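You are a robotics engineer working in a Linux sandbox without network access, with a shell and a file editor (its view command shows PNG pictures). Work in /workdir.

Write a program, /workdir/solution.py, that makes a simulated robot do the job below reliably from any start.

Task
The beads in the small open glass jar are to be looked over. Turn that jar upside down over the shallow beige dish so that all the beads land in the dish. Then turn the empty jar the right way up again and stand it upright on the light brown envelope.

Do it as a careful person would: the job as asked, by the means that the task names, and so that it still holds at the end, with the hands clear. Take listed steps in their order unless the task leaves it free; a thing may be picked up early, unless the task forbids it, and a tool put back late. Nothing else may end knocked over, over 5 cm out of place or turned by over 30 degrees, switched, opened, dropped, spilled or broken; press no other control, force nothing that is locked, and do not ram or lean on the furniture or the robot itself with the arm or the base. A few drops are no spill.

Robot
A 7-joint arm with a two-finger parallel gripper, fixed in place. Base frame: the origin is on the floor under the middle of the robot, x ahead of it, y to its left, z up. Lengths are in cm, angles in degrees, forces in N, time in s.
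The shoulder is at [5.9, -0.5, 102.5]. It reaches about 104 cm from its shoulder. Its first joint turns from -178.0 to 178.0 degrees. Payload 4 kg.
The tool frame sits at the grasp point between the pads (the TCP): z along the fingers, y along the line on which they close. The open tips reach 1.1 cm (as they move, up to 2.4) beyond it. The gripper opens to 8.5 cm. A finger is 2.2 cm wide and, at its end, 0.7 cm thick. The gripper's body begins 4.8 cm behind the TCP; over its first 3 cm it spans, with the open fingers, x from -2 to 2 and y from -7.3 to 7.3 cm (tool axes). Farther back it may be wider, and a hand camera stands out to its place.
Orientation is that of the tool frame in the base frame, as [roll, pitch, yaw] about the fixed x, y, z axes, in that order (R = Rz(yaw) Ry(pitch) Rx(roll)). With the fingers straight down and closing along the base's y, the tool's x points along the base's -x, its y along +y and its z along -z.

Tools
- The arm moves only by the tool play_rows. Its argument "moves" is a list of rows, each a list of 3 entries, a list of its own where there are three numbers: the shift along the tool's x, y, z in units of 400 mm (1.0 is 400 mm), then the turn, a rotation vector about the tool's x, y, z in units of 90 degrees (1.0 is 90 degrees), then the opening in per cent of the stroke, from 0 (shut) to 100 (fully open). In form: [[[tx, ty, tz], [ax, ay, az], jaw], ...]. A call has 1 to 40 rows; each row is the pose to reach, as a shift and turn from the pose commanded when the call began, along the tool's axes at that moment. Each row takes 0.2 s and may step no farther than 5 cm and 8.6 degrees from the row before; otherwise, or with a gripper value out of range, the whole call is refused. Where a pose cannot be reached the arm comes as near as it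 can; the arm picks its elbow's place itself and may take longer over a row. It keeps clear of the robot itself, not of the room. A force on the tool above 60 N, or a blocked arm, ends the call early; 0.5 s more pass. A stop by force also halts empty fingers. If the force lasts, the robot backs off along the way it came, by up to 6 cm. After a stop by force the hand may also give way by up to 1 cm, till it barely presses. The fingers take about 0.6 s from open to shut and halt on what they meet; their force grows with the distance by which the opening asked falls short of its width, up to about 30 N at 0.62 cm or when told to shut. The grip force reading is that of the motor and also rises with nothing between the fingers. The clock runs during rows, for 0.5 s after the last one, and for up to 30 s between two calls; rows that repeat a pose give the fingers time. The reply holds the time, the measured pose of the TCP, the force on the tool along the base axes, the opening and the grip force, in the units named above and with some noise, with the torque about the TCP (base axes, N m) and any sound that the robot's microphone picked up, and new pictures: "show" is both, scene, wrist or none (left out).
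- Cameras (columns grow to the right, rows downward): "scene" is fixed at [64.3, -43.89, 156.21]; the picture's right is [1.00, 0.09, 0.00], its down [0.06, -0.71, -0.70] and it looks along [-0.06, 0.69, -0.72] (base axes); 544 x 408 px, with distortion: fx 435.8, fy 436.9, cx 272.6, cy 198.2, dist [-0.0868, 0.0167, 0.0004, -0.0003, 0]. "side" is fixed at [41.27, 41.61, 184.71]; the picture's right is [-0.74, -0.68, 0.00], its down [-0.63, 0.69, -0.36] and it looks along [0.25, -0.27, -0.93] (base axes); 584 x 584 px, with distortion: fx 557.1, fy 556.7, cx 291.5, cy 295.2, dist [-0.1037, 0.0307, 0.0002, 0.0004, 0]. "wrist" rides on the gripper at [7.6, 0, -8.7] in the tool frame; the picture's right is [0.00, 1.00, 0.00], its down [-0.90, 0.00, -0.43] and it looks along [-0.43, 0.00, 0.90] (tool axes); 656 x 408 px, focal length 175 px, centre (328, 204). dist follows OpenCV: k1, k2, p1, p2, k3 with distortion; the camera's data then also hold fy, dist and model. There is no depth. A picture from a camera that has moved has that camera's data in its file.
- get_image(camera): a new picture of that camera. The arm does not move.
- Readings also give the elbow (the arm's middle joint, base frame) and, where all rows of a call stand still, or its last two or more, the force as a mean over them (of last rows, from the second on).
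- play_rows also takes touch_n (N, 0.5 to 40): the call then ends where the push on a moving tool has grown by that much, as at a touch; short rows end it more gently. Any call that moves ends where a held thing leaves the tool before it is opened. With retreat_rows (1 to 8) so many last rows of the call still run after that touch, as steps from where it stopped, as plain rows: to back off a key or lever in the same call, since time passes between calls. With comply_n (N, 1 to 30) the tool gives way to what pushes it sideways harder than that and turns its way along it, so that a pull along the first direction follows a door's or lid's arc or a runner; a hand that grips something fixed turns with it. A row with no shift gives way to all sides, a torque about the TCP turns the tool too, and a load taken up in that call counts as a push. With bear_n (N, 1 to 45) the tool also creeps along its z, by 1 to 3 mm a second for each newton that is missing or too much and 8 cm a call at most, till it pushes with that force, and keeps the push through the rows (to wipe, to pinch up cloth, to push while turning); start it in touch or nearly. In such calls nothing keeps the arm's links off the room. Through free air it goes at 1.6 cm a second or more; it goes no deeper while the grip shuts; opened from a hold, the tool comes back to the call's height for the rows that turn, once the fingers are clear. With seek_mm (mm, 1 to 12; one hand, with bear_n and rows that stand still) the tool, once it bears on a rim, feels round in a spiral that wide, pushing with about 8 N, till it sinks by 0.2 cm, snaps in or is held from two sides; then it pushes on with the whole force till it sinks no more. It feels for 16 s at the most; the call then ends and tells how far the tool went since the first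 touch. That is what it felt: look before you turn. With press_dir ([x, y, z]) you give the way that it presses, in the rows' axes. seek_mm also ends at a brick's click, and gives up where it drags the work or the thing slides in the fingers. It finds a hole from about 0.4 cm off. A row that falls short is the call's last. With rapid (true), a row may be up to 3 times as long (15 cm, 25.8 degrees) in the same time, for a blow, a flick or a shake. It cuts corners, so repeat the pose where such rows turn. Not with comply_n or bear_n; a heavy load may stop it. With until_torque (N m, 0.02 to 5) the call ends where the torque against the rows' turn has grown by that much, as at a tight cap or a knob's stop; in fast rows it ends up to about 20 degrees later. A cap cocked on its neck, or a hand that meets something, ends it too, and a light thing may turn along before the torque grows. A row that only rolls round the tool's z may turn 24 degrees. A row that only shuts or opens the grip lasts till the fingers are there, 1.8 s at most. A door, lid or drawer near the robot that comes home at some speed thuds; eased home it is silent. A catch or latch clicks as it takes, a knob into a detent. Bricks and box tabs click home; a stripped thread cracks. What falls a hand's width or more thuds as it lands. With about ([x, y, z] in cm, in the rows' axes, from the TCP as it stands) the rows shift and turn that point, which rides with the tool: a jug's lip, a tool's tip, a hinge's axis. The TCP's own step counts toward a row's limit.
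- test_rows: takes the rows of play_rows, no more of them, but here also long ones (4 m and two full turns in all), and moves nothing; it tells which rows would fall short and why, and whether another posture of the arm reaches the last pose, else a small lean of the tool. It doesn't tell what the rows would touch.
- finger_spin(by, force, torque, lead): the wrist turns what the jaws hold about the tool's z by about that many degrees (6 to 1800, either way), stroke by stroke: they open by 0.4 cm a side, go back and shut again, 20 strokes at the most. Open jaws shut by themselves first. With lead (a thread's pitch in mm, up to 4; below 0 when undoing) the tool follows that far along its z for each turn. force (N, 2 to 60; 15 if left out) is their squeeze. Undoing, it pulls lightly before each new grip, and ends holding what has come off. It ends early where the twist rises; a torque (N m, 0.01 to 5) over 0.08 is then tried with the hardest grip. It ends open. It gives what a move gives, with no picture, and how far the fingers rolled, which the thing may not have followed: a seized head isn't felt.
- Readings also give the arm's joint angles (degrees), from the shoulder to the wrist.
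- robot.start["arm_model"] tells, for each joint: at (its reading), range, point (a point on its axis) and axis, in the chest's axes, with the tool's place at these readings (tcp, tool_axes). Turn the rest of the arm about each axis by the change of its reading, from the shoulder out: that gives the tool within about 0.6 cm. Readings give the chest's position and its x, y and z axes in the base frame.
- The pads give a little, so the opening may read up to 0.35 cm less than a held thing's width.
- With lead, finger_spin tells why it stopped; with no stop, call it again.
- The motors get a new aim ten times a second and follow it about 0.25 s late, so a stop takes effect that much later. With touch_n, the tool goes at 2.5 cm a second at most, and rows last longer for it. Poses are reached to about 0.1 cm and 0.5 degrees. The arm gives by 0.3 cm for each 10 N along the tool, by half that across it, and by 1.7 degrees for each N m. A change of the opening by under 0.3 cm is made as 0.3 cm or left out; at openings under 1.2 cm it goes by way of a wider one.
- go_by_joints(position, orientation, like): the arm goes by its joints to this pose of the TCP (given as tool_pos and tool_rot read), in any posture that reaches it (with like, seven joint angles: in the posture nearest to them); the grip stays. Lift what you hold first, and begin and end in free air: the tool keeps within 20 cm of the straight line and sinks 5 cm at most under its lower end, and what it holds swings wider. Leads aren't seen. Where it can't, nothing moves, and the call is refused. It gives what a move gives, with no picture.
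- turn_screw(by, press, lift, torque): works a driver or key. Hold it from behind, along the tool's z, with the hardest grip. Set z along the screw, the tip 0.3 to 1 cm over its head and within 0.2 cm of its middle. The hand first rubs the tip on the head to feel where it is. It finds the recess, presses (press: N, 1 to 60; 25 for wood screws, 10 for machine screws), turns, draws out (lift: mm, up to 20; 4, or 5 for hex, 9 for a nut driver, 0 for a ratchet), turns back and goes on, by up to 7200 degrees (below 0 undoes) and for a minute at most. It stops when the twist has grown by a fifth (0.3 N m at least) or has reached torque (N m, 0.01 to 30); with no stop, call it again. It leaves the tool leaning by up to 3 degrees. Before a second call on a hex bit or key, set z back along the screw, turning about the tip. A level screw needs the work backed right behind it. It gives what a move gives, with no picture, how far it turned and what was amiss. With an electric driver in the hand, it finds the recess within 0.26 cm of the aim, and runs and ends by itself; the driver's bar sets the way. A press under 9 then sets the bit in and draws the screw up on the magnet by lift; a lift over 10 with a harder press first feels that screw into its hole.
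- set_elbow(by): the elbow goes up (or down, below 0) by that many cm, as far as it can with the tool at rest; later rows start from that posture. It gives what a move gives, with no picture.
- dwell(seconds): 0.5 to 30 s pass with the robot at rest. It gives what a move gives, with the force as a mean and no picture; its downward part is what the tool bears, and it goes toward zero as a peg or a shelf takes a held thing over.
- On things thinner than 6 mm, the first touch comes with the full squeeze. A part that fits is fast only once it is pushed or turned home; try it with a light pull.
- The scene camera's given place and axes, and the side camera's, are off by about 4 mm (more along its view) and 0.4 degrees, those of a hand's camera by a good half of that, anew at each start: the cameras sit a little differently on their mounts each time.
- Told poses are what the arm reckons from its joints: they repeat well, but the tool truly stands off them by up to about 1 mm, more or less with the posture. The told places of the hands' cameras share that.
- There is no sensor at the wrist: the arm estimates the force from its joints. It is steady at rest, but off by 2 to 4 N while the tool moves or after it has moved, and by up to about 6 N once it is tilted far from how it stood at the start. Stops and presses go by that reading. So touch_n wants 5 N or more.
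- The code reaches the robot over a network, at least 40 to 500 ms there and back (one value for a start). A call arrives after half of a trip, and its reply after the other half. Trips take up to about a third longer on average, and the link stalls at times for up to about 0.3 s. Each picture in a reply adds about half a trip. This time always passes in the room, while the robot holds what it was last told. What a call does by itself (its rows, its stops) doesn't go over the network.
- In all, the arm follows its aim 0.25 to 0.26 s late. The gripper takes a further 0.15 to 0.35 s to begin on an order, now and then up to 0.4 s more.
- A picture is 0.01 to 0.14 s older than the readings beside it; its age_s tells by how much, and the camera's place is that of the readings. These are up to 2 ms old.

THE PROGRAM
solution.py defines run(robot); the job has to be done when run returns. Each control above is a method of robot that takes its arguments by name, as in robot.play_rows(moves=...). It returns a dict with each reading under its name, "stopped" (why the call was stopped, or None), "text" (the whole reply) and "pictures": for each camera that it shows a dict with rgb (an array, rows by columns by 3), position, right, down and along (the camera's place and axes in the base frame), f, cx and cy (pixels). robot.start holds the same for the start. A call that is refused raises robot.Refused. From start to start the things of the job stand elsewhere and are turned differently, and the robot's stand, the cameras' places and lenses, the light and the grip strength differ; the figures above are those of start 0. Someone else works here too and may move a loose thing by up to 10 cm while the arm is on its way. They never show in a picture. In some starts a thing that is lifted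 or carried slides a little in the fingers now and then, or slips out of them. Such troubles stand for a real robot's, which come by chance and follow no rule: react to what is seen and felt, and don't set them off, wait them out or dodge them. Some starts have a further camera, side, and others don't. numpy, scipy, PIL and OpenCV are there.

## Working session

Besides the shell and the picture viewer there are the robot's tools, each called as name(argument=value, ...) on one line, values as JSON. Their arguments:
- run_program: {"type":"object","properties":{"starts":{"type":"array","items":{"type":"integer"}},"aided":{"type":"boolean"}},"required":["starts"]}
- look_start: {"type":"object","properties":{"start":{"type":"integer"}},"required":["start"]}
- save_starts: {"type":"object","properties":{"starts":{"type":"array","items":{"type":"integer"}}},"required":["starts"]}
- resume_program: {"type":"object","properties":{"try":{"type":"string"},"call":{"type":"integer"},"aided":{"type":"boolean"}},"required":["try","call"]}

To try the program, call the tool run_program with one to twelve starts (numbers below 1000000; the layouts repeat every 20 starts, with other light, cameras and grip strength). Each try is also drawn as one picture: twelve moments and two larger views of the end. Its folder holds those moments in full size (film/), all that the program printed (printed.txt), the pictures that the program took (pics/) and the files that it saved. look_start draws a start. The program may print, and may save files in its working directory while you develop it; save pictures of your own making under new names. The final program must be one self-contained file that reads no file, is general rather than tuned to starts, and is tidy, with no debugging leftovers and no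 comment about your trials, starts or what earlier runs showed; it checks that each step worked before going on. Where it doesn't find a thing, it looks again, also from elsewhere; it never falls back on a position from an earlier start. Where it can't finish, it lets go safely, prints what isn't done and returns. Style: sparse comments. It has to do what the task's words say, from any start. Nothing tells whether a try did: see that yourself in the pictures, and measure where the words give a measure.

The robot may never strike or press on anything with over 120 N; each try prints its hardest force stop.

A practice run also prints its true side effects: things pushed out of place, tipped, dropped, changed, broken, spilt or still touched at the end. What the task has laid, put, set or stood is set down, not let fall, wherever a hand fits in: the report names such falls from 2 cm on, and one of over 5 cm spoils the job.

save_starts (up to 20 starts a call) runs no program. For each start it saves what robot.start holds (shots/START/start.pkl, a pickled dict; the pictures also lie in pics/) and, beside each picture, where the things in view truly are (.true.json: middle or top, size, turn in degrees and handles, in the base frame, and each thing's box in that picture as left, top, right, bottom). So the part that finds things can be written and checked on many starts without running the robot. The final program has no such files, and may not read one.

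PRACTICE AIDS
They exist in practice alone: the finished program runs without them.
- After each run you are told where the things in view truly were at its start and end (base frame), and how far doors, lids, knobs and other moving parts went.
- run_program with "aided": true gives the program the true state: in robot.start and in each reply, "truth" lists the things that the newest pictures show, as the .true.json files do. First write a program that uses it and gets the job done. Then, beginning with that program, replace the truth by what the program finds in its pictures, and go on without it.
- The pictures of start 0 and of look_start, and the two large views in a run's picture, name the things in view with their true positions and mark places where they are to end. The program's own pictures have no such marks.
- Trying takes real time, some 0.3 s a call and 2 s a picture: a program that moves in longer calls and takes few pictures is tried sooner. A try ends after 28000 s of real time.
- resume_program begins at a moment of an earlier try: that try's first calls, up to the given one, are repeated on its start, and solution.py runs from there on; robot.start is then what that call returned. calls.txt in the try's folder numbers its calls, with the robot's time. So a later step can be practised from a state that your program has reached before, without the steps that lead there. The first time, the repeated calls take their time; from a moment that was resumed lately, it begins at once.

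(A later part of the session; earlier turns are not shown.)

View /workdir/v/crops.jpg

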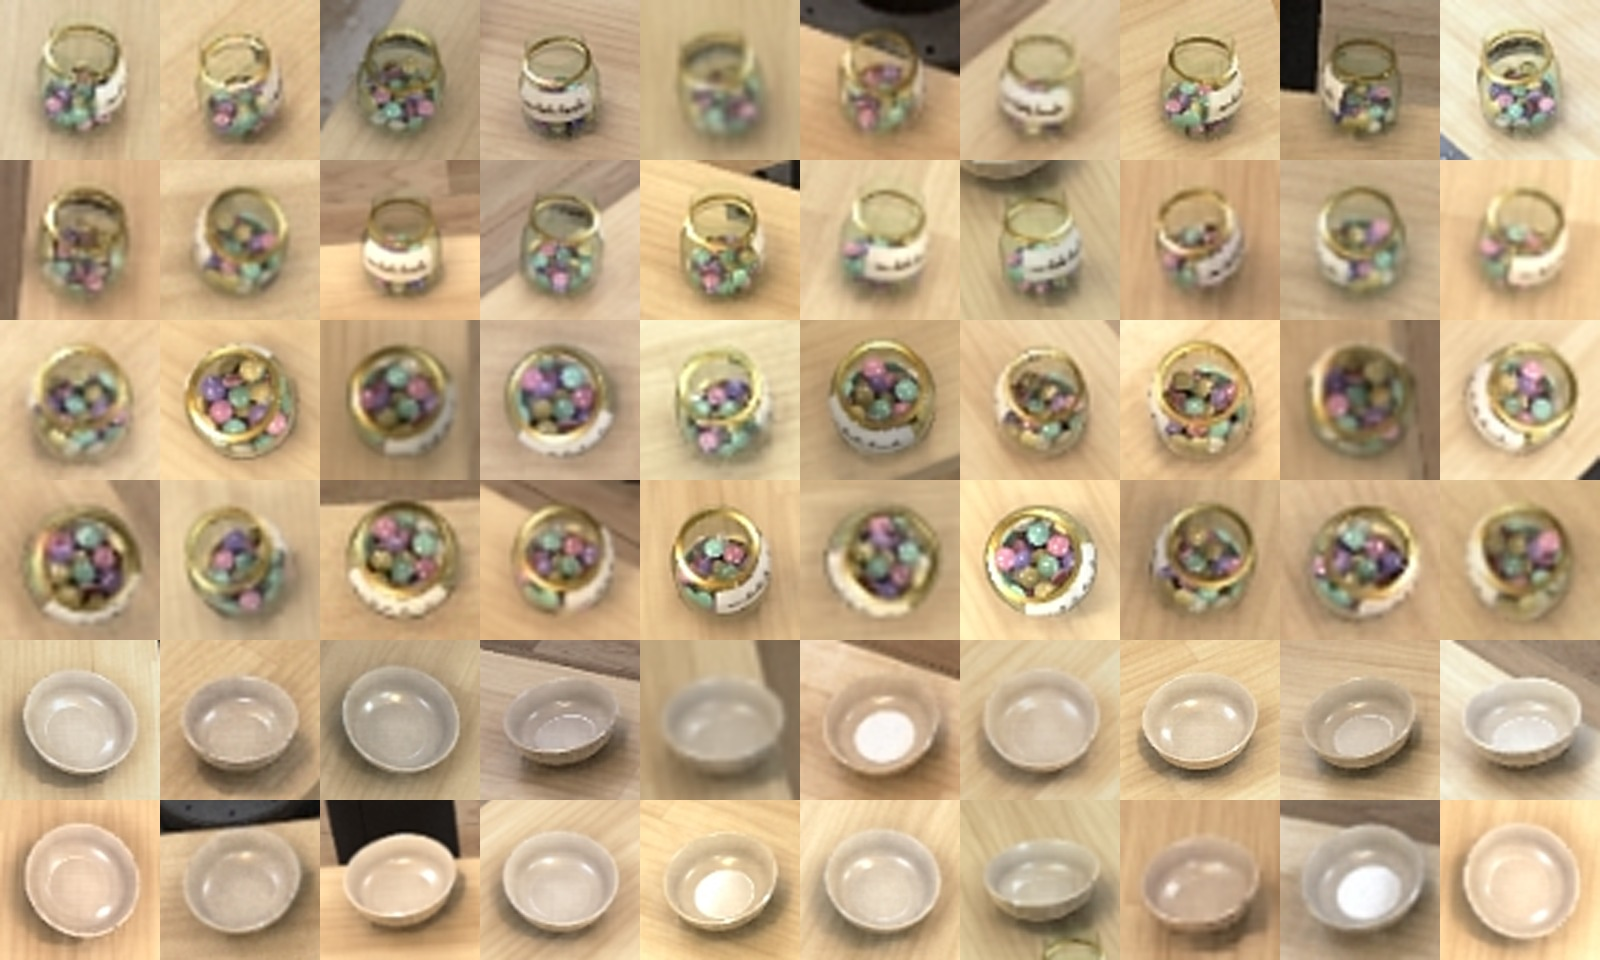

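View /workdir/v/m_wrist_0.jpg

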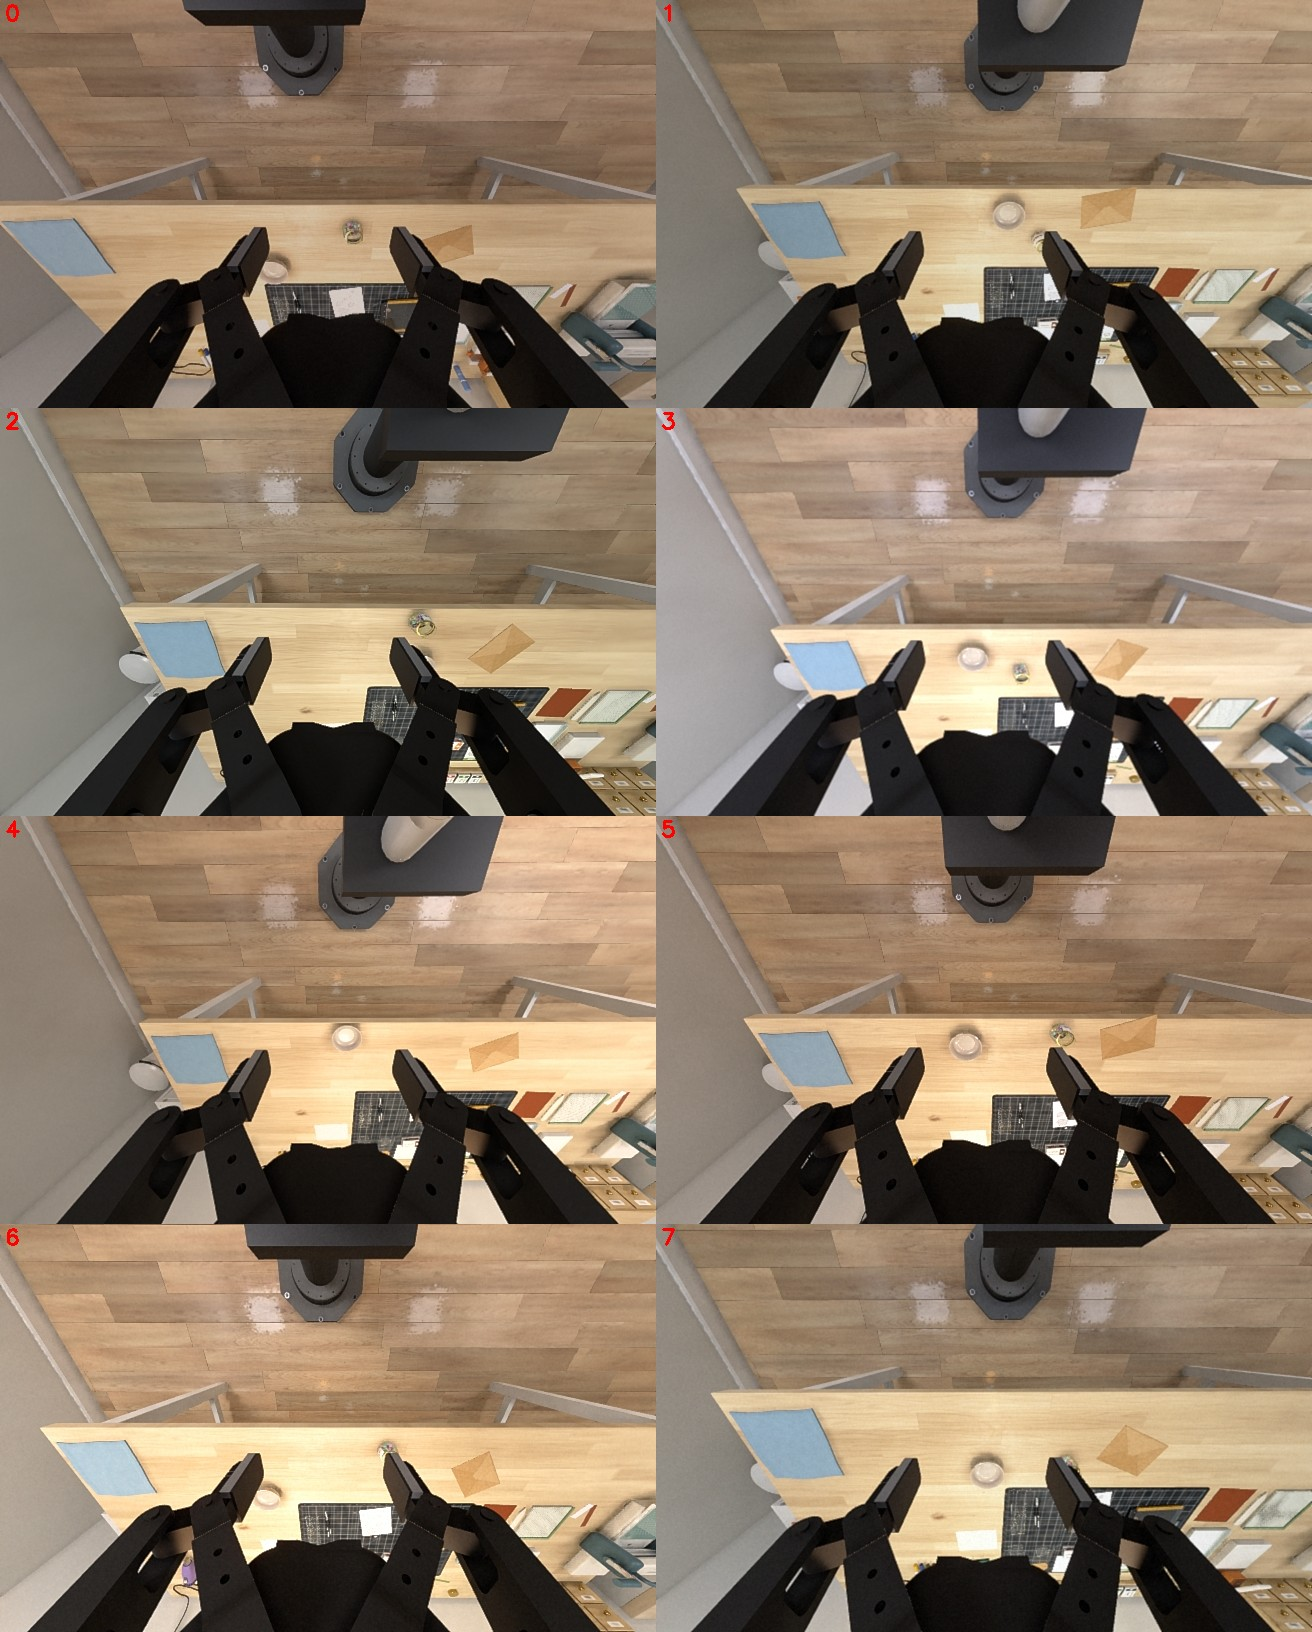

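```bash
cd /workdir; cat > lib.py <<'E'
import numpy as np, cv2, pickle, json
from scipy.spatial.transform import Rotation as Rot, Slerp
def rotm(rpy): return Rot.from_euler('xyz', rpy, degrees=True).as_matrix()
def rpy(R): return Rot.from_matrix(R).as_euler('xyz', degrees=True)
def unit(v): v=np.asarray(v,float); return v/np.linalg.norm(v)
def frame(z,x):
    z=unit(z); x=np.asarray(x,float); x=unit(x-z*(x@z)); return np.column_stack([x,np.cross(z,x),z])
def project(pic,P):
    P=np.asarray(P,float); d=P-np.asarray(pic['position'])
    z=d@np.asarray(pic['along']); x=d@np.asarray(pic['right'])/z; y=d@np.asarray(pic['down'])/z
    if 'dist' in pic:
        k1,k2,p1,p2,k3=pic['dist']; r2=x*x+y*y; g=1+k1*r2+k2*r2*r2+k3*r2**3
        x,y=x*g+2*p1*x*y+p2*(r2+2*x*x), y*g+p1*(r2+2*y*y)+2*p2*x*y
    return np.stack([pic['f']*x+pic['cx'],pic.get('fy',pic['f'])*y+pic['cy']],-1)
class Arm:
    def __init__(s,robot):
        s.r=robot; s.last=robot.start; s.jaw=100; s.log=[]
    @property
    def p(s): return np.array(s.last['tool_pos'],float)
    @property
    def R(s): return rotm(s.last['tool_rot'])
    def rows(s,poses):
        p0,R0=s.p,s.R
        return [[(R0.T@(p-p0)/40).tolist(),(Rot.from_matrix(R0.T@R).as_rotvec(degrees=True)/90).tolist(),s.jaw] for p,R in poses]
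    def play(s,poses,**k):
        for i in range(0,len(poses),40):
            s.last=s.r.play_rows(moves=s.rows(poses[i:i+40]),**k)
            if s.last['stopped']: print('STOP',s.last['stopped']); break
        return s.last
    def line(s,p,R=None,step=3.,turn=6.,**k):
        p0,R0=s.p,s.R; p=np.asarray(p,float); R=R0 if R is None else R
        rv=Rot.from_matrix(R0.T@R).as_rotvec()
        n=int(max(1,np.ceil(np.linalg.norm(p-p0)/step),np.ceil(np.degrees(np.linalg.norm(rv))/turn)))
        return s.play([(p0+(p-p0)*t,R0@Rot.from_rotvec(rv*t).as_matrix()) for t in np.arange(1,n+1)/n],**k)
    def grip(s,jaw,**k):
        s.jaw=jaw; s.last=s.r.play_rows(moves=[[[0,0,0],[0,0,0],jaw]],**k); return s.last
    def snap(s,cam,tag):
        r=s.r.get_image(camera=cam); s.log.append((tag,cam,r,s.last['tool_pos'],s.last['tool_rot'])); return r
    def save(s): pickle.dump(s.log,open('log.pkl','wb'))
E
cat > e1.py <<'E'
def run(robot):
    a=Arm(robot)
    T={t['name']:np.array(t['centre']) for t in robot.start['truth']} if isinstance(robot.start['truth'],list) else None
    print(robot.start['truth'])
    j,d,e=T['bead jar'],T['scrap dish'],T['kraft envelope']
    R=frame([0,0,-1],[-1,0,0])
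    for nm,q in (('jar',j),('dish',d)):
        a.line([q[0]+2,q[1],100],frame([0.3,0,-1],[-1,0,0])); print(a.last['text']); r=a.snap('wrist',nm+'hi')
        a.line([q[0]+6,q[1],90],frame([0.3,0,-1],[-1,0,0])); a.snap('wrist',nm+'lo')
    print({k:v for k,v in r.items() if k!='pictures'})
    a.line([65,5,105])
    cam=robot.start['pictures']['scene']
    mid=np.array([62,-8,119.])
    v=unit(mid-cam['position'])
    z=unit(np.cross(v,[0,0,1])); x=np.cross(z,v)
    print(z,x)
    for nm,xx in (('side',x),('front',-v),('back',v)):
        Rg=frame(z,xx)
        try:
            a.last=robot.go_by_joints(position=(mid+14*z).tolist(),orientation=rpy(Rg).tolist()); print(a.last['text'])
        except robot.Refused as ex: print('refused',ex); continue
        a.grip(61)
        a.snap('scene',nm); a.snap('side',nm); a.snap('wrist',nm)
    r=robot.test_rows(moves=[[[0,0,0.2],[0,0,0],61],[[0,0,0.5],[0,0,1],61],[[0,0,1.5],[0,0,1],61]]); print(r)
    a.save()
E
cat lib.py e1.py > solution.py
```

```text
(no output)
```

run_program(starts=[0], aided=true)

```text
start 0: the program ran to its end; ended at 35 s after 25 calls; force stops 0; side effects: none; picture: runs/002_start0/film.png
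truly, at the start (base frame, cm): bead jar middle [61.7, 20.8, 83.1], turned 85.0 degrees; scrap dish middle [75.9, -2.0, 81.5], turned 65.0 degrees; kraft envelope middle [69.0, 48.7, 80.0], turned -67.0 degrees
truly, at the end (base frame, cm): bead jar middle [61.7, 20.8, 83.1], turned 85.0 degrees; scrap dish middle [75.9, -2.0, 81.5], turned 65.0 degrees; kraft envelope middle [69.0, 48.7, 80.0], turned -67.0 degrees; bent tweezers middle [92.7, 3.3, 81.0], turned 7.0 degrees; tweezers leg middle [92.3, 3.9, 80.7], turned to -0.0 degrees (shut 0.0, open 4.0); woodgrain stamp middle [97.0, -1.8, 80.4], turned -87.0 degrees
truly, parts that move: tweezers leg turns from 0 (shut) to 4 (open) degrees: -0 at the start, -0 to -0 on the way, -0 at the end; clear press lid turns from 0 (shut) to 180 (open) degrees: -0 at the start, -0 to -0 on the way, -0 at the end
me': 'black craft mat', 'centre': [106.4, 23.7, 80.1], 'size': [61.0, 45.7, 0.2], 'yaw': -90.0, 'tilt': 0, 'foot_top_z': [80.0, 80.2]}]}
[ 0.99795288  0.06395351 -0.        ] [-0.04598557  0.71757477  0.69496171]
clock: 17.5
tool_pos: [75.98, -7.11, 119.02]
tool_rot: [90.3, -43.8, 93.6]
wrist_force: [-3.7, -0.7, -2.0]
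ft_torque: [0.09, -0.03, 0.35]
width: 8.51
grip_force: 0.0
joint angles: [-42.6, 31.1, -41.9, 108.1, 13.0, -39.7, 56.5]
elbow: [21.19, -14.99, 138.69]
chest position: [0.0, 0.02, 102.47]
chest axes: [[1.0, 0.0, 0.0], [0.0, 1.0, 0.0], [0.0, 0.0, 1.0]]
clock: 23.0
tool_pos: [75.97, -7.09, 119.03]
tool_rot: [-90.1, -45.8, -86.3]
wrist_force: [-1.9, -0.8, -2.3]
ft_torque: [0.16, -0.14, 0.39]
width: 5.21
grip_force: 0.1
joint angles: [-56.5, 46.1, -71.5, 107.8, -4.8, -38.8, 2.7]
elbow: [21.69, -25.49, 132.09]
chest position: [0.0, 0.02, 102.47]
chest axes: [[1.0, 0.0, 0.0], [0.0, 1.0, 0.0], [0.0, 0.0, 1.0]]
clock: 32.8
tool_pos: [75.95, -7.1, 119.07]
tool_rot: [90.2, 45.8, 93.8]
wrist_force: [-3.3, -2.0, -0.1]
ft_torque: [0.18, 0.33, 0.61]
width: 5.24
grip_force: 0.0
joint angles: [-44.2, 31.9, -44.5, 108.1, 11.8, -39.6, 148.6]
elbow: [21.21, -15.7, 138.42]
chest position: [0.0, 0.02, 102.47]
chest axes: [[1.0, 0.0, 0.0], [0.0, 1.0, 0.0], [0.0, 0.0, 1.0]]
{'stopped': None, 'text': 'would fall short: row 3 (row 3: joint 4 at its end (1 is at the shoulder); short by 27.7 cm and 0.0 degrees; no clear posture reaches the last pose from here)', 'would fall short': 'row 3 (row 3: joint 4 at its end (1 is at the shoulder); short by 27.7 cm and 0.0 degrees; no clear posture reaches the last pose from here)', 'truth': [{'name': 'bead jar', 'centre': [61.7, 20.8, 83.1], 'size': [5.2, 5.2, 6.3], 'yaw': 85.0, 'tilt': 0, 'foot_top_z': [80.0, 86.3]}, {'name': 'scrap dish', 'centre': [75.9, -2.0, 81.5], 'size': [9.0, 8.8, 3.1], 'yaw': 65.0, 'tilt': 0, 'foot_top_z': [80.0, 83.1]}, {'name': 'kraft envelope', 'centre': [69.0, 48.7, 80.0], 'size': [14.6, 11.1, 0.1], 'yaw': -67.0, 'tilt': 0, 'foot_top_z': [80.0, 80.1]}, {'name': 'bent tweezers', 'centre': [92.7, 3.3, 81.0], 'size': [12.4, 0.8, 1.5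], 'yaw': 7.0, 'tilt': 0, 'foot_top_z': [80.2, 81.7]}, {'name': 'tweezers leg', 'centre': [92.3, 3.9, 80.7], 'moves': 'turns', 'axis': [0.0, 0.0, -1.0], 'pivot': [87.5, 2.9, 80.7], 'now': -0.0, 'shut_open': [0.0, 4.0]}, {'name': 'woodgrain stamp', 'centre': [97.0, -1.8, 80.4], 'size': [4.6, 14.8, 0.3], 'yaw': -87.0, 'tilt': 180, 'foot_top_z': [80.2, 80.5]}], 'pictures': {}}
```

```bash
cd /workdir; ls -R runs/002_start0 | head -60; cat runs/002_start0/calls.txt | cut -c1-200; cut -c1-1200 runs/002_start0/printed.txt | head -40
```

```text
runs/002_start0:
calls.txt
film
film.png
log.pkl
pics
printed.txt
solution.py

runs/002_start0/film:
00_0s.png
01_7s.png
02_7s.png
03_18s.png
04_19s.png
05_19s.png
06_24s.png
07_24s.png
08_33s.png
09_34s.png
10_34s.png
11_35s.png

runs/002_start0/pics:
000_scene.json
000_scene.png
000_side.json
000_side.png
000_wrist.json
000_wrist.png
002_wrist.json
002_wrist.png
004_wrist.json
004_wrist.png
007_wrist.json
007_wrist.png
009_wrist.json
009_wrist.png
014_scene.json
014_scene.png
015_side.json
015_side.png
016_wrist.json
016_wrist.png
019_scene.json
019_scene.png
020_side.json
020_side.png
021_wrist.json
021_wrist.png
025_scene.json
025_scene.png
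026_side.json
026_side.png
027_wrist.json
027_wrist.png
1 2.4 s play_rows
2 2.6 s get_image
3 4.1 s play_rows
4 4.3 s get_image
5 6.9 s play_rows
6 7.0 s get_image
7 8.5 s play_rows
8 8.7 s get_image
9 11.2 s play_rows
10 17.5 s go_by_joints
11 18.7 s play_rows
12 18.9 s get_image
13 19.1 s get_image
14 19.3 s get_image
15 23.0 s go_by_joints
16 23.8 s play_rows
17 24.0 s get_image
18 24.2 s get_image
19 24.4 s get_image
20 32.8 s go_by_joints
21 33.6 s play_rows
22 33.8 s get_image
23 34.0 s get_image
24 34.2 s get_image
25 34.5 s test_rows
[{'name': 'bead jar', 'centre': [61.7, 20.8, 83.1], 'size': [5.2, 5.2, 6.3], 'yaw': 85.0, 'tilt': 0, 'foot_top_z': [80.0, 86.3]}, {'name': 'scrap dish', 'centre': [75.9, -2.0, 81.5], 'size': [9.0, 8.8, 3.1], 'yaw': 65.0, 'tilt': 0, 'foot_top_z': [80.0, 83.1]}, {'name': 'kraft envelope', 'centre': [69.0, 48.7, 80.0], 'size': [14.6, 11.1, 0.1], 'yaw': -67.0, 'tilt': 0, 'foot_top_z': [80.0, 80.1]}]
clock: 2.4
tool_pos: [63.76, 20.85, 100.01]
tool_rot: [180.0, 16.4, -180.0]
wrist_force: [-2.9, -1.6, -0.7]
ft_torque: [0.16, -0.46, 0.21]
width: 8.51
grip_force: 0.1
joint angles: [3.6, 37.8, -36.9, 71.0, 33.4, 65.7, 137.3]
elbow: [31.52, 0.92, 135.88]
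joints allow a turn about the tool's z of: [360.0, -50.0]
chest position: [0.0, 0.02, 102.47]
chest axes: [[1.0, 0.0, 0.0], [0.0, 1.0, 0.0], [0.0, 0.0, 1.0]]
clock: 6.9
tool_pos: [77.93, -1.92, 100.04]
tool_rot: [179.8, 16.8, 179.9]
wrist_force: [-1.5, -0.1, -0.7]
ft_torque: [-0.16, -0.22, 0.09]
width: 8.51
grip_force: 0.1
joint angles: [-13.5, 52.8, -38.2, 41.6, 32.6, 75.5, 168.9]
elbow: [38.19, -8.51, 128.2]
joints allow a turn about the tool's z of: [360.0, -10.0]
chest position: [0.0, 0.02, 102.47]
chest axes: [[1.0, 0.0, 0.0], [0.0, 1.0, 0.0], [0.0, 0.0, 1.0]]
{'stopped': None, 'text': 'taken', 'taken': '', 'truth': [{'name': 'bead jar', 'centre': [61.7, 20.8, 83.1], 'size': [5.2, 5.2, 6.3], 'yaw': 85.0, 'tilt': 0, 'foot_top_z': [80.0, 86.3]}, {'name': 'scrap dish', 'centre': [75.9, -2.0, 81.5], 'size': [9.0, 8.8, 3.1], 'yaw': 65.0, 'tilt': 0, 'foot_top_z': [80.0, 83.1]}, {'name': 'kraft envelope', 'centre': [69.0, 48.7, 80.0], 'size': [14.6, 11.1, 0.1], 'yaw': -67.0, 'tilt': 0, 'foot_top_z': [80.0, 80.1]}, {'name': 'bent tweezers', 'centre': [92.7, 3.3, 81.0], 'size': [12.4, 0.8, 1.5], 'yaw': 7.0, 'tilt': 0, 'foot_top_z': [80.2, 81.7]}, {'name': 'tweezers leg', 'centre': [92.3, 3.9, 80.7], 'moves': 'turns', 'axis': [0.0, 0.0, -1.0], 'pivot': [87.5, 2.9, 80.7], 'now': -0.0, 'shut_open': [0.0, 4.0]}, {'name': 'woodgrain stamp', 'centre': [97.0, -1.8, 80.4], 'size': [4.6, 14.8, 0.3], 'yaw': -87.0, 'tilt': 180, 'foot_top_z': [80.2, 80.5]}, {'name': 'beech leaf mask', 'centre': [93.4, 18.2, 80.2], 'size': [2.4, 2.5, 0.0], 'yaw': -80.0, 'tilt': 0, 'foot_top_z': [80.2, 80.2]}, {'name': 'big acorn mask', 'centre': [87.2, 22.5, 80.2], 'size': [1.1, 1.3, 0.0], 'yaw': -80.0, 'tilt': 0, 'foot_top_z': [80.2, 80.2]}, {'name': 'leaf card', 'centre': [
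[ 0.99795288  0.06395351 -0.        ] [-0.04598557  0.71757477  0.69496171]
clock: 17.5
tool_pos: [75.98, -7.11, 119.02]
tool_rot: [90.3, -43.8, 93.6]
wrist_force: [-3.7, -0.7, -2.0]
ft_torque: [0.09, -0.03, 0.35]
width: 8.51
grip_force: 0.0
joint angles: [-42.6, 31.1, -41.9, 108.1, 13.0, -39.7, 56.5]
elbow: [21.19, -14.99, 138.69]
chest position: [0.0, 0.02, 102.47]
chest axes: [[1.0, 0.0, 0.0], [0.0, 1.0, 0.0], [0.0, 0.0, 1.0]]
clock: 23.0
tool_pos: [75.97, -7.09, 119.03]
```

```bash
cd /workdir; cat > g1.py <<'E'
from lib import *
L=pickle.load(open('runs/002_start0/log.pkl','rb'))
ims=[]
for tag,cam,r,p,ro in L:
    if cam!='scene' : continue
    pic=r['pictures'][cam]; R=rotm(ro); p=np.array(p)
    # orthographic-ish resample on the tool plane through the axis
    ax=R[:,0] if tag=='side' else R[:,1]
    s=30; zs=np.arange(-36,5,1/s); xs=np.arange(14,-10,-1/s) if tag=='side' else np.arange(9,-9,-1/s)
    Z,X=np.meshgrid(zs,xs); P=p+Z[...,None]*R[:,2]+X[...,None]*ax
    uv=project(pic,P).astype(np.float32)
    im=cv2.remap(pic['rgb'][:,:,::-1].copy(),uv[...,0],uv[...,1],cv2.INTER_CUBIC)
    im=(255*(im/255.)**0.6).astype(np.uint8)
    for z in range(-36,5,2):
        c=int((z+36)*s); cv2.line(im,(c,0),(c,im.shape[0]),(0,200,0) if z else (0,0,255),1); cv2.putText(im,str(z),(c+2,12),0,0.4,(0,0,255))
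    for x in range(-10,15,2):
        c=int((xs[0]-x)*s); cv2.line(im,(0,c),(im.shape[1],c),(0,200,0) if x else (0,0,255),1); cv2.putText(im,str(x),(2,c-2),0,0.4,(0,0,255))
    ims.append(im)
cv2.imwrite('v/grip.jpg',np.vstack(ims),[1,90])
w=[r['pictures']['wrist']['rgb'][:,:,::-1] for tag,cam,r,p,ro in L[:4]]
cv2.imwrite('v/w.jpg',np.vstack([np.hstack(w[:2]),np.hstack(w[2:])]),[1,92])
E
python3 g1.py
```

```text
(no output)
```

View /workdir/v/grip.jpg

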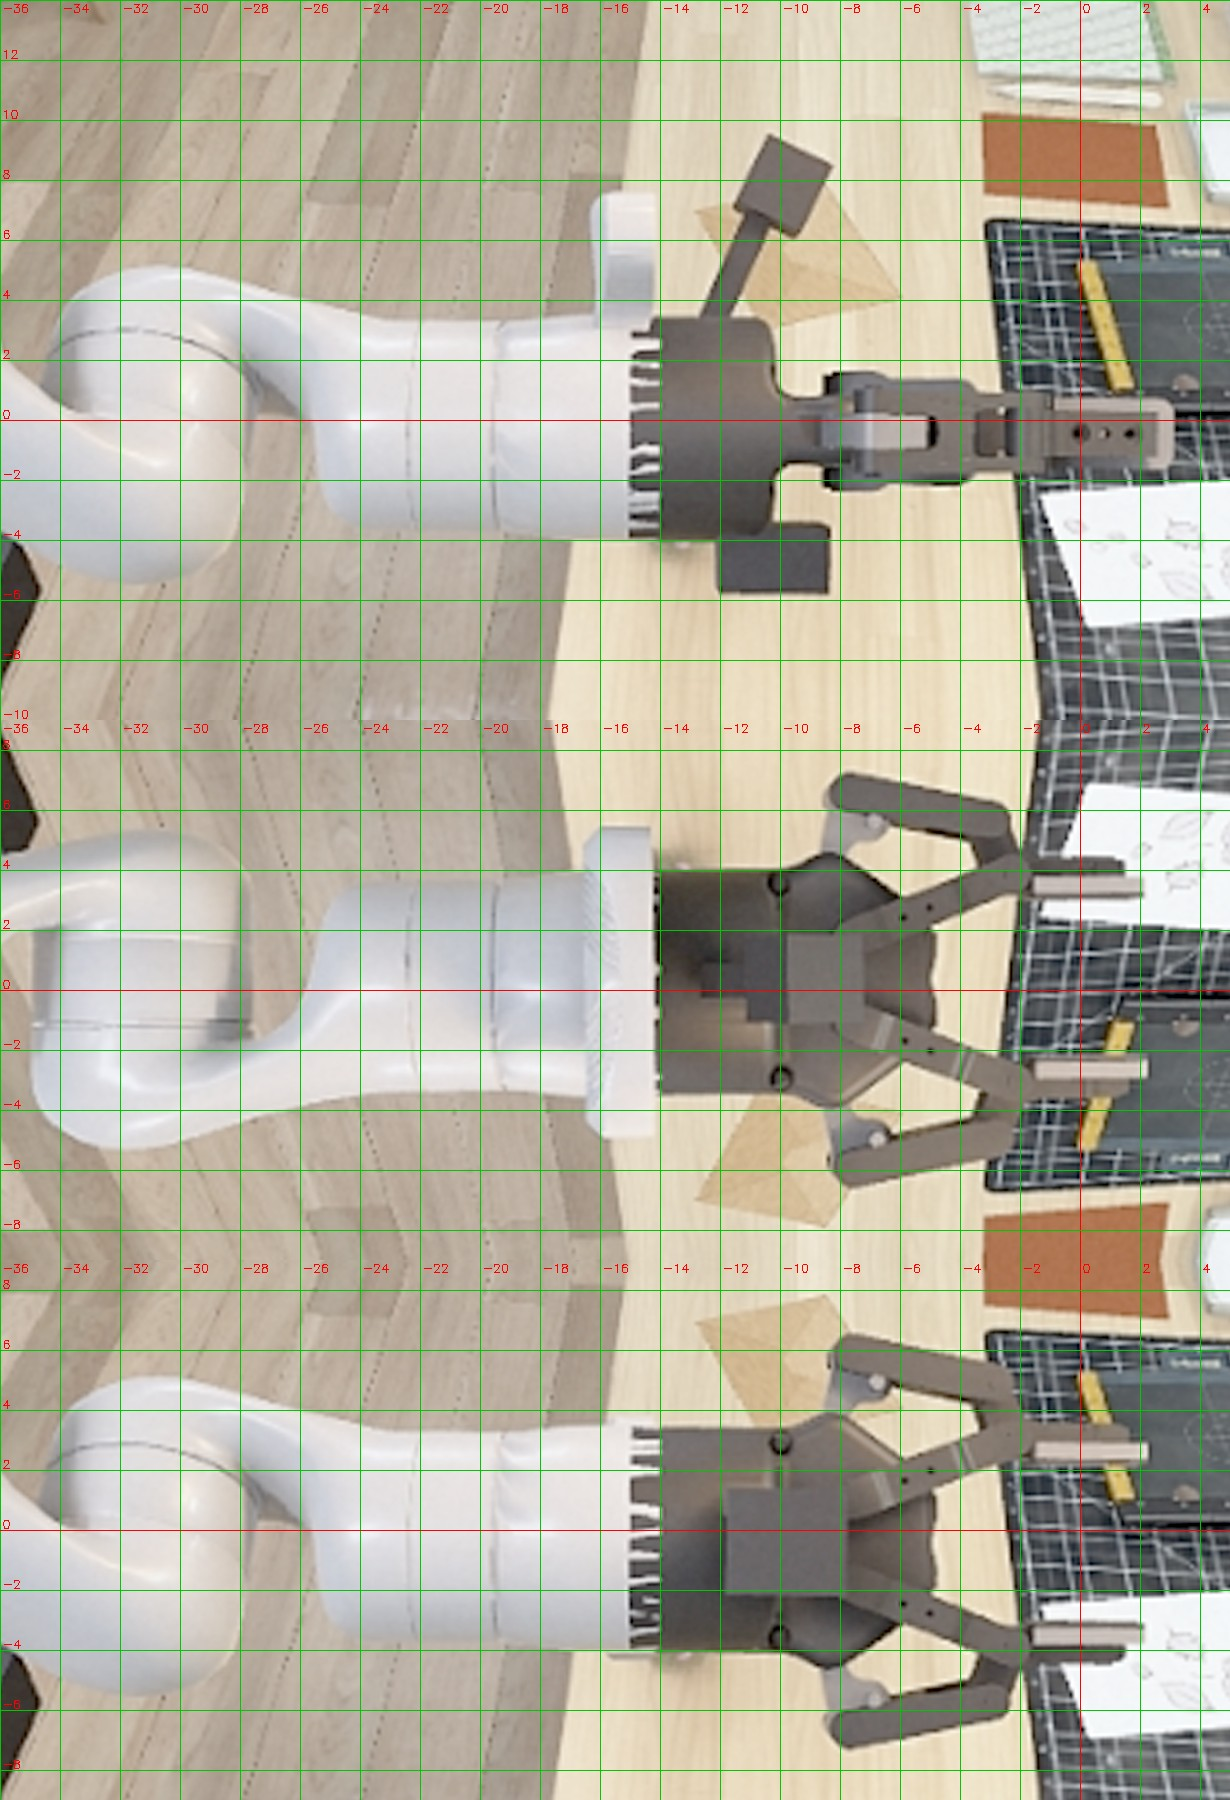

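View /workdir/v/w.jpg

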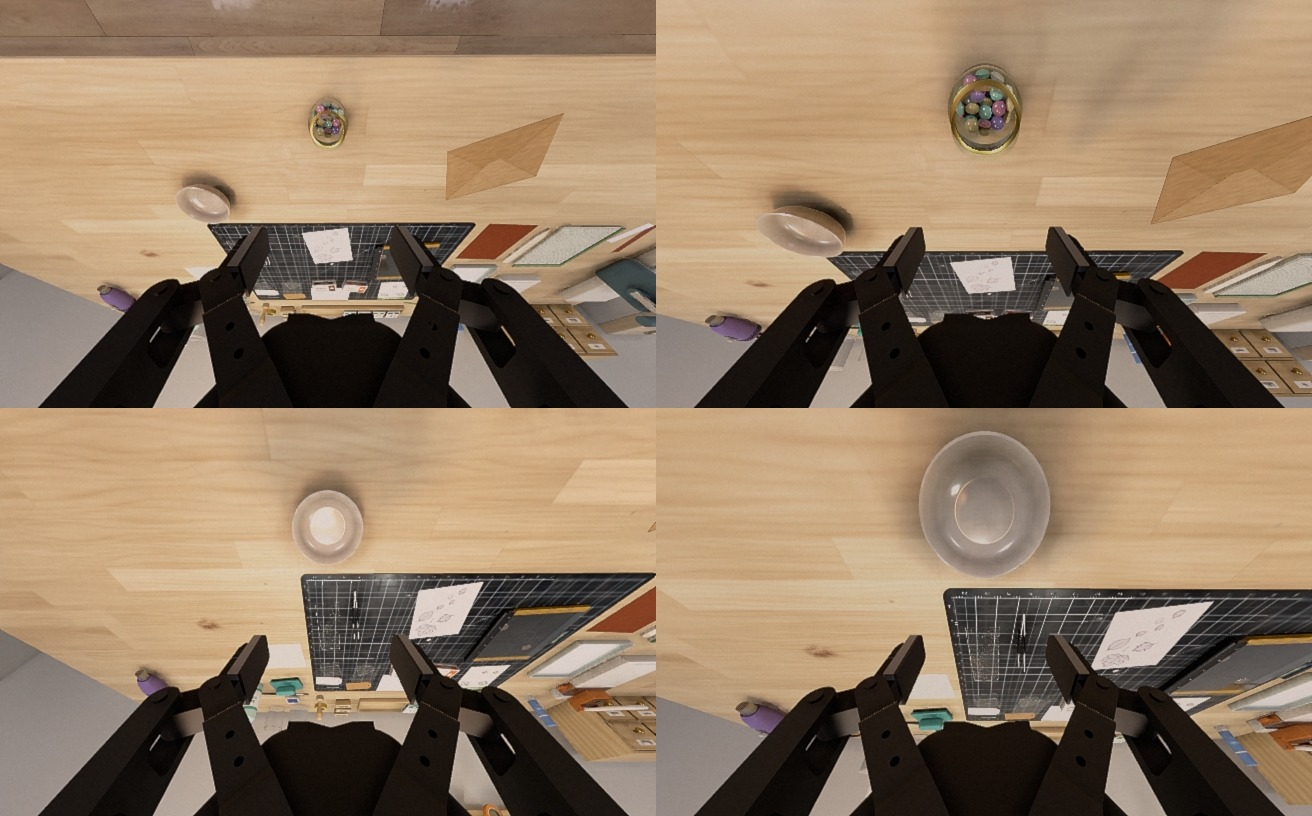

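```bash
cd /workdir; cat > kin.py <<'E'
def rz(a): return Rot.from_euler('z',a,degrees=True).as_matrix()
def ry(a): return Rot.from_euler('y',a,degrees=True).as_matrix()
class Kin:
    def __init__(s,start):
        m=start['arm_model']; c=np.array(start['chest position'])
        s.q0=np.array(m['at']); s.lim=np.array(m['range']); s.pt=np.array(m['point'])+c
        s.ax=np.array([unit(a) for a in m['axis']]); s.tcp=np.array(m['tcp'])+c
        s.R0=Rot.from_matrix(np.array(m['tool_axes']).T).as_matrix()
    def fk(s,q):
        Rs=Rot.from_rotvec(s.ax*np.radians(q-s.q0)[:,None]).as_matrix()
        R=np.eye(3); t=np.zeros(3); P=[];A=[]
        for i in range(7):
            P.append(R@s.pt[i]+t); A.append(R@s.ax[i])
            t=t+R@(s.pt[i]-Rs[i]@s.pt[i]); R=R@Rs[i]
        return R@s.tcp+t,R@s.R0,np.array(P),np.array(A)
    def ik(s,q,p,R,n=30,pull=None):
        q=np.array(q,float)
        for _ in range(n):
            p1,R1,P,A=s.fk(q)
            e=np.r_[(p-p1)/30,Rot.from_matrix(R@R1.T).as_rotvec()]
            if np.linalg.norm(e)<1e-3 and pull is None: break
            J=np.vstack([np.cross(A,p1-P).T/30,A.T])
            Ji=J.T@np.linalg.inv(J@J.T+1e-4*np.eye(6))
            dq=Ji@e
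            if pull is not None:
                g=np.zeros(7); g[2]=np.radians(pull-q[2])
                dq+=(np.eye(7)-Ji@J)@g
            q+=np.degrees(dq*min(1,0.4/np.abs(dq).max()))
        return q,np.linalg.norm(e)
TABLE=80.; H=6.3; RJ=2.6; RL=2.1
AL=20.; GH=3.2; GD=0.3
def tool_in_jar():
    a=np.radians(AL); return np.array([-GD,0,GH]),frame([np.cos(a),0,-np.sin(a)],[0,0,1])
def box(xs,ys,zs): return np.array([[x,y,z] for x in xs for y in ys for z in zs],float)
def ring(r,z,n=16):
    t=np.arange(n)*2*np.pi/n; return np.column_stack([r*np.cos(t),r*np.sin(t),np.full(n,z)])
HAND=np.vstack([box([-1.1,1.1],[-4,-2.7,2.7,4],[-1.6,0.3,2.2]),box([-1.8,1.8],[-6,6],[-2.5]),box([-1.8,1.8],[-7,7],[-5,-8]),
  box([-5.5],[-1.8,1.8],[-8.4,-12]),box([9.8],[-1.4,1.4],[-10.3]),box([8.8],[-1.4,1.4],[-8.3]),box([6.4],[-1.4,1.4],[-9.3]),box([7.8],[-4.7,4.7],[-14.2,-16.3]),
  ring(3.9,-10),ring(3.9,-20),ring(5.4,-29),ring(5.4,-33)])
JAR=np.vstack([ring(RJ,z,32) for z in np.arange(0,5.1,.5)]+[ring(RL,z,32) for z in (5.6,6.3)])
def pour_pose(dish,psi,phi,th,back=0.8,lipmin=3.6):
    pt,Rt=tool_in_jar()
    B=rz(psi)@ry(th); RJw=B@rz(phi)
    lip=B@np.array([RL,0,H]); d=rz(psi)[:,0]
    off=np.interp(th,[120,180],[-back,-RL*0.8])
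    o=np.array([dish[0],dish[1],0])+off*d-lip
    pts=np.vstack([JAR,HAND@Rt.T+pt])@RJw.T+o
    r=np.hypot(pts[:,0]-dish[0],pts[:,1]-dish[1])
    floor=np.where(r<5.2,np.interp(r,[2.5,3.8],[2.5,3.6]),1.0)
    z=max(lipmin,(floor-pts[:,2]).max())
    o[2]+=z+TABLE
    return o+RJw@pt,RJw@Rt,z
def stand_pose(xy,head,lift=0):
    pt,Rt=tool_in_jar(); B=rz(head); return np.array([xy[0],xy[1],TABLE+lift])+B@pt,B@Rt
def polar(p): return np.hypot(p[0]-6,p[1]),np.degrees(np.arctan2(p[1],p[0]-6))
def gamma(d): return np.interp(d,[50,65,85],[75,55,32])
E
cat > e2.py <<'E'
def run(robot):
    a=Arm(robot); K=Kin(robot.start)
    def truth(n): return [t for t in a.last['truth'] if t['name']==n]
    T={t['name']:np.array(t['centre']) for t in robot.start['truth']}
    j,d,e=T['bead jar'],T['scrap dish'],T['kraft envelope']
    def st(tag): print(tag,a.last['clock'],a.last['tool_pos'],a.last['joint angles'],'F',a.last['wrist_force'],'w',a.last['width'],a.last['grip_force'],[l for l in a.last['text'].split('\n') if 'sound' in l or 'hear' in l],[(t['centre'],t['tilt']) for t in truth('bead jar')+truth('scrap dish')])
    dj,aj=polar(j); head=aj-gamma(dj)
    p,R=stand_pose(j,head)
    pre=p-8*R[:,2]+[0,0,10]
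    q,err=K.ik([aj+20,40,0,90,90,70,0],pre,R,n=60,pull=0); print(q,err)
    a.last=robot.go_by_joints(position=pre.tolist(),orientation=rpy(R).tolist(),like=q.tolist()); st('pre')
    a.snap('wrist','pre0')
    a.line(p-7*R[:,2],R,show='both'); a.snap('wrist','pre1'); st('pre1')
    j=np.array(truth('bead jar')[0]['centre']); p,R=stand_pose(j,head)
    a.line(p,R,step=1.5); a.snap('wrist','at'); st('at')
    a.grip(0); st('grip'); a.snap('wrist','grip'); a.snap('scene','grip')
    a.line(p+[0,0,4.5],R,step=1.,show='both'); st('lift'); a.snap('wrist','lift')
    d=np.array(truth('scrap dish')[0]['centre'])
    dd,ad=polar(d); psi=ad-90; phi=np.clip((dd-45)*1.0,10,45)
    p,R,z=pour_pose(d,psi,phi,40)
    a.line(p,R,step=2,turn=4); st('over'); a.snap('wrist','over')
    th=40
    for t1 in (70,85,95,105,115,125,135,145,155,165,180):
        ths=np.linspace(th,t1,int((t1-th)/2)+1)[1:]; th=t1
        ps=[pour_pose(d,psi,phi,t) for t in ths]
        a.play([x[:2] for x in ps],show='both'); st(f'th{th} z{ps[-1][2]:.1f}')
        a.log.append((f'th{th}','both',a.last,a.last['tool_pos'],a.last['tool_rot']))
    a.play([pour_pose(d,psi,phi,t,lipmin=6)[:2] for t in np.arange(175,19,-5)]); st('back'); a.snap('wrist','back')
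    de,ae=polar(e); p,R=stand_pose(e,ae-gamma(de),0.1)
    a.line(p+[0,0,4],R,show='both'); st('env')
    a.line(p,R,step=1); st('down')
    a.grip(100); a.line(p-8*R[:,2],R,step=2); a.snap('wrist','end'); a.line(a.p+[0,0,10],R,show='both'); st('end')
    a.save()
E
cat lib.py kin.py e2.py > solution.py
```

```text
(no output)
```

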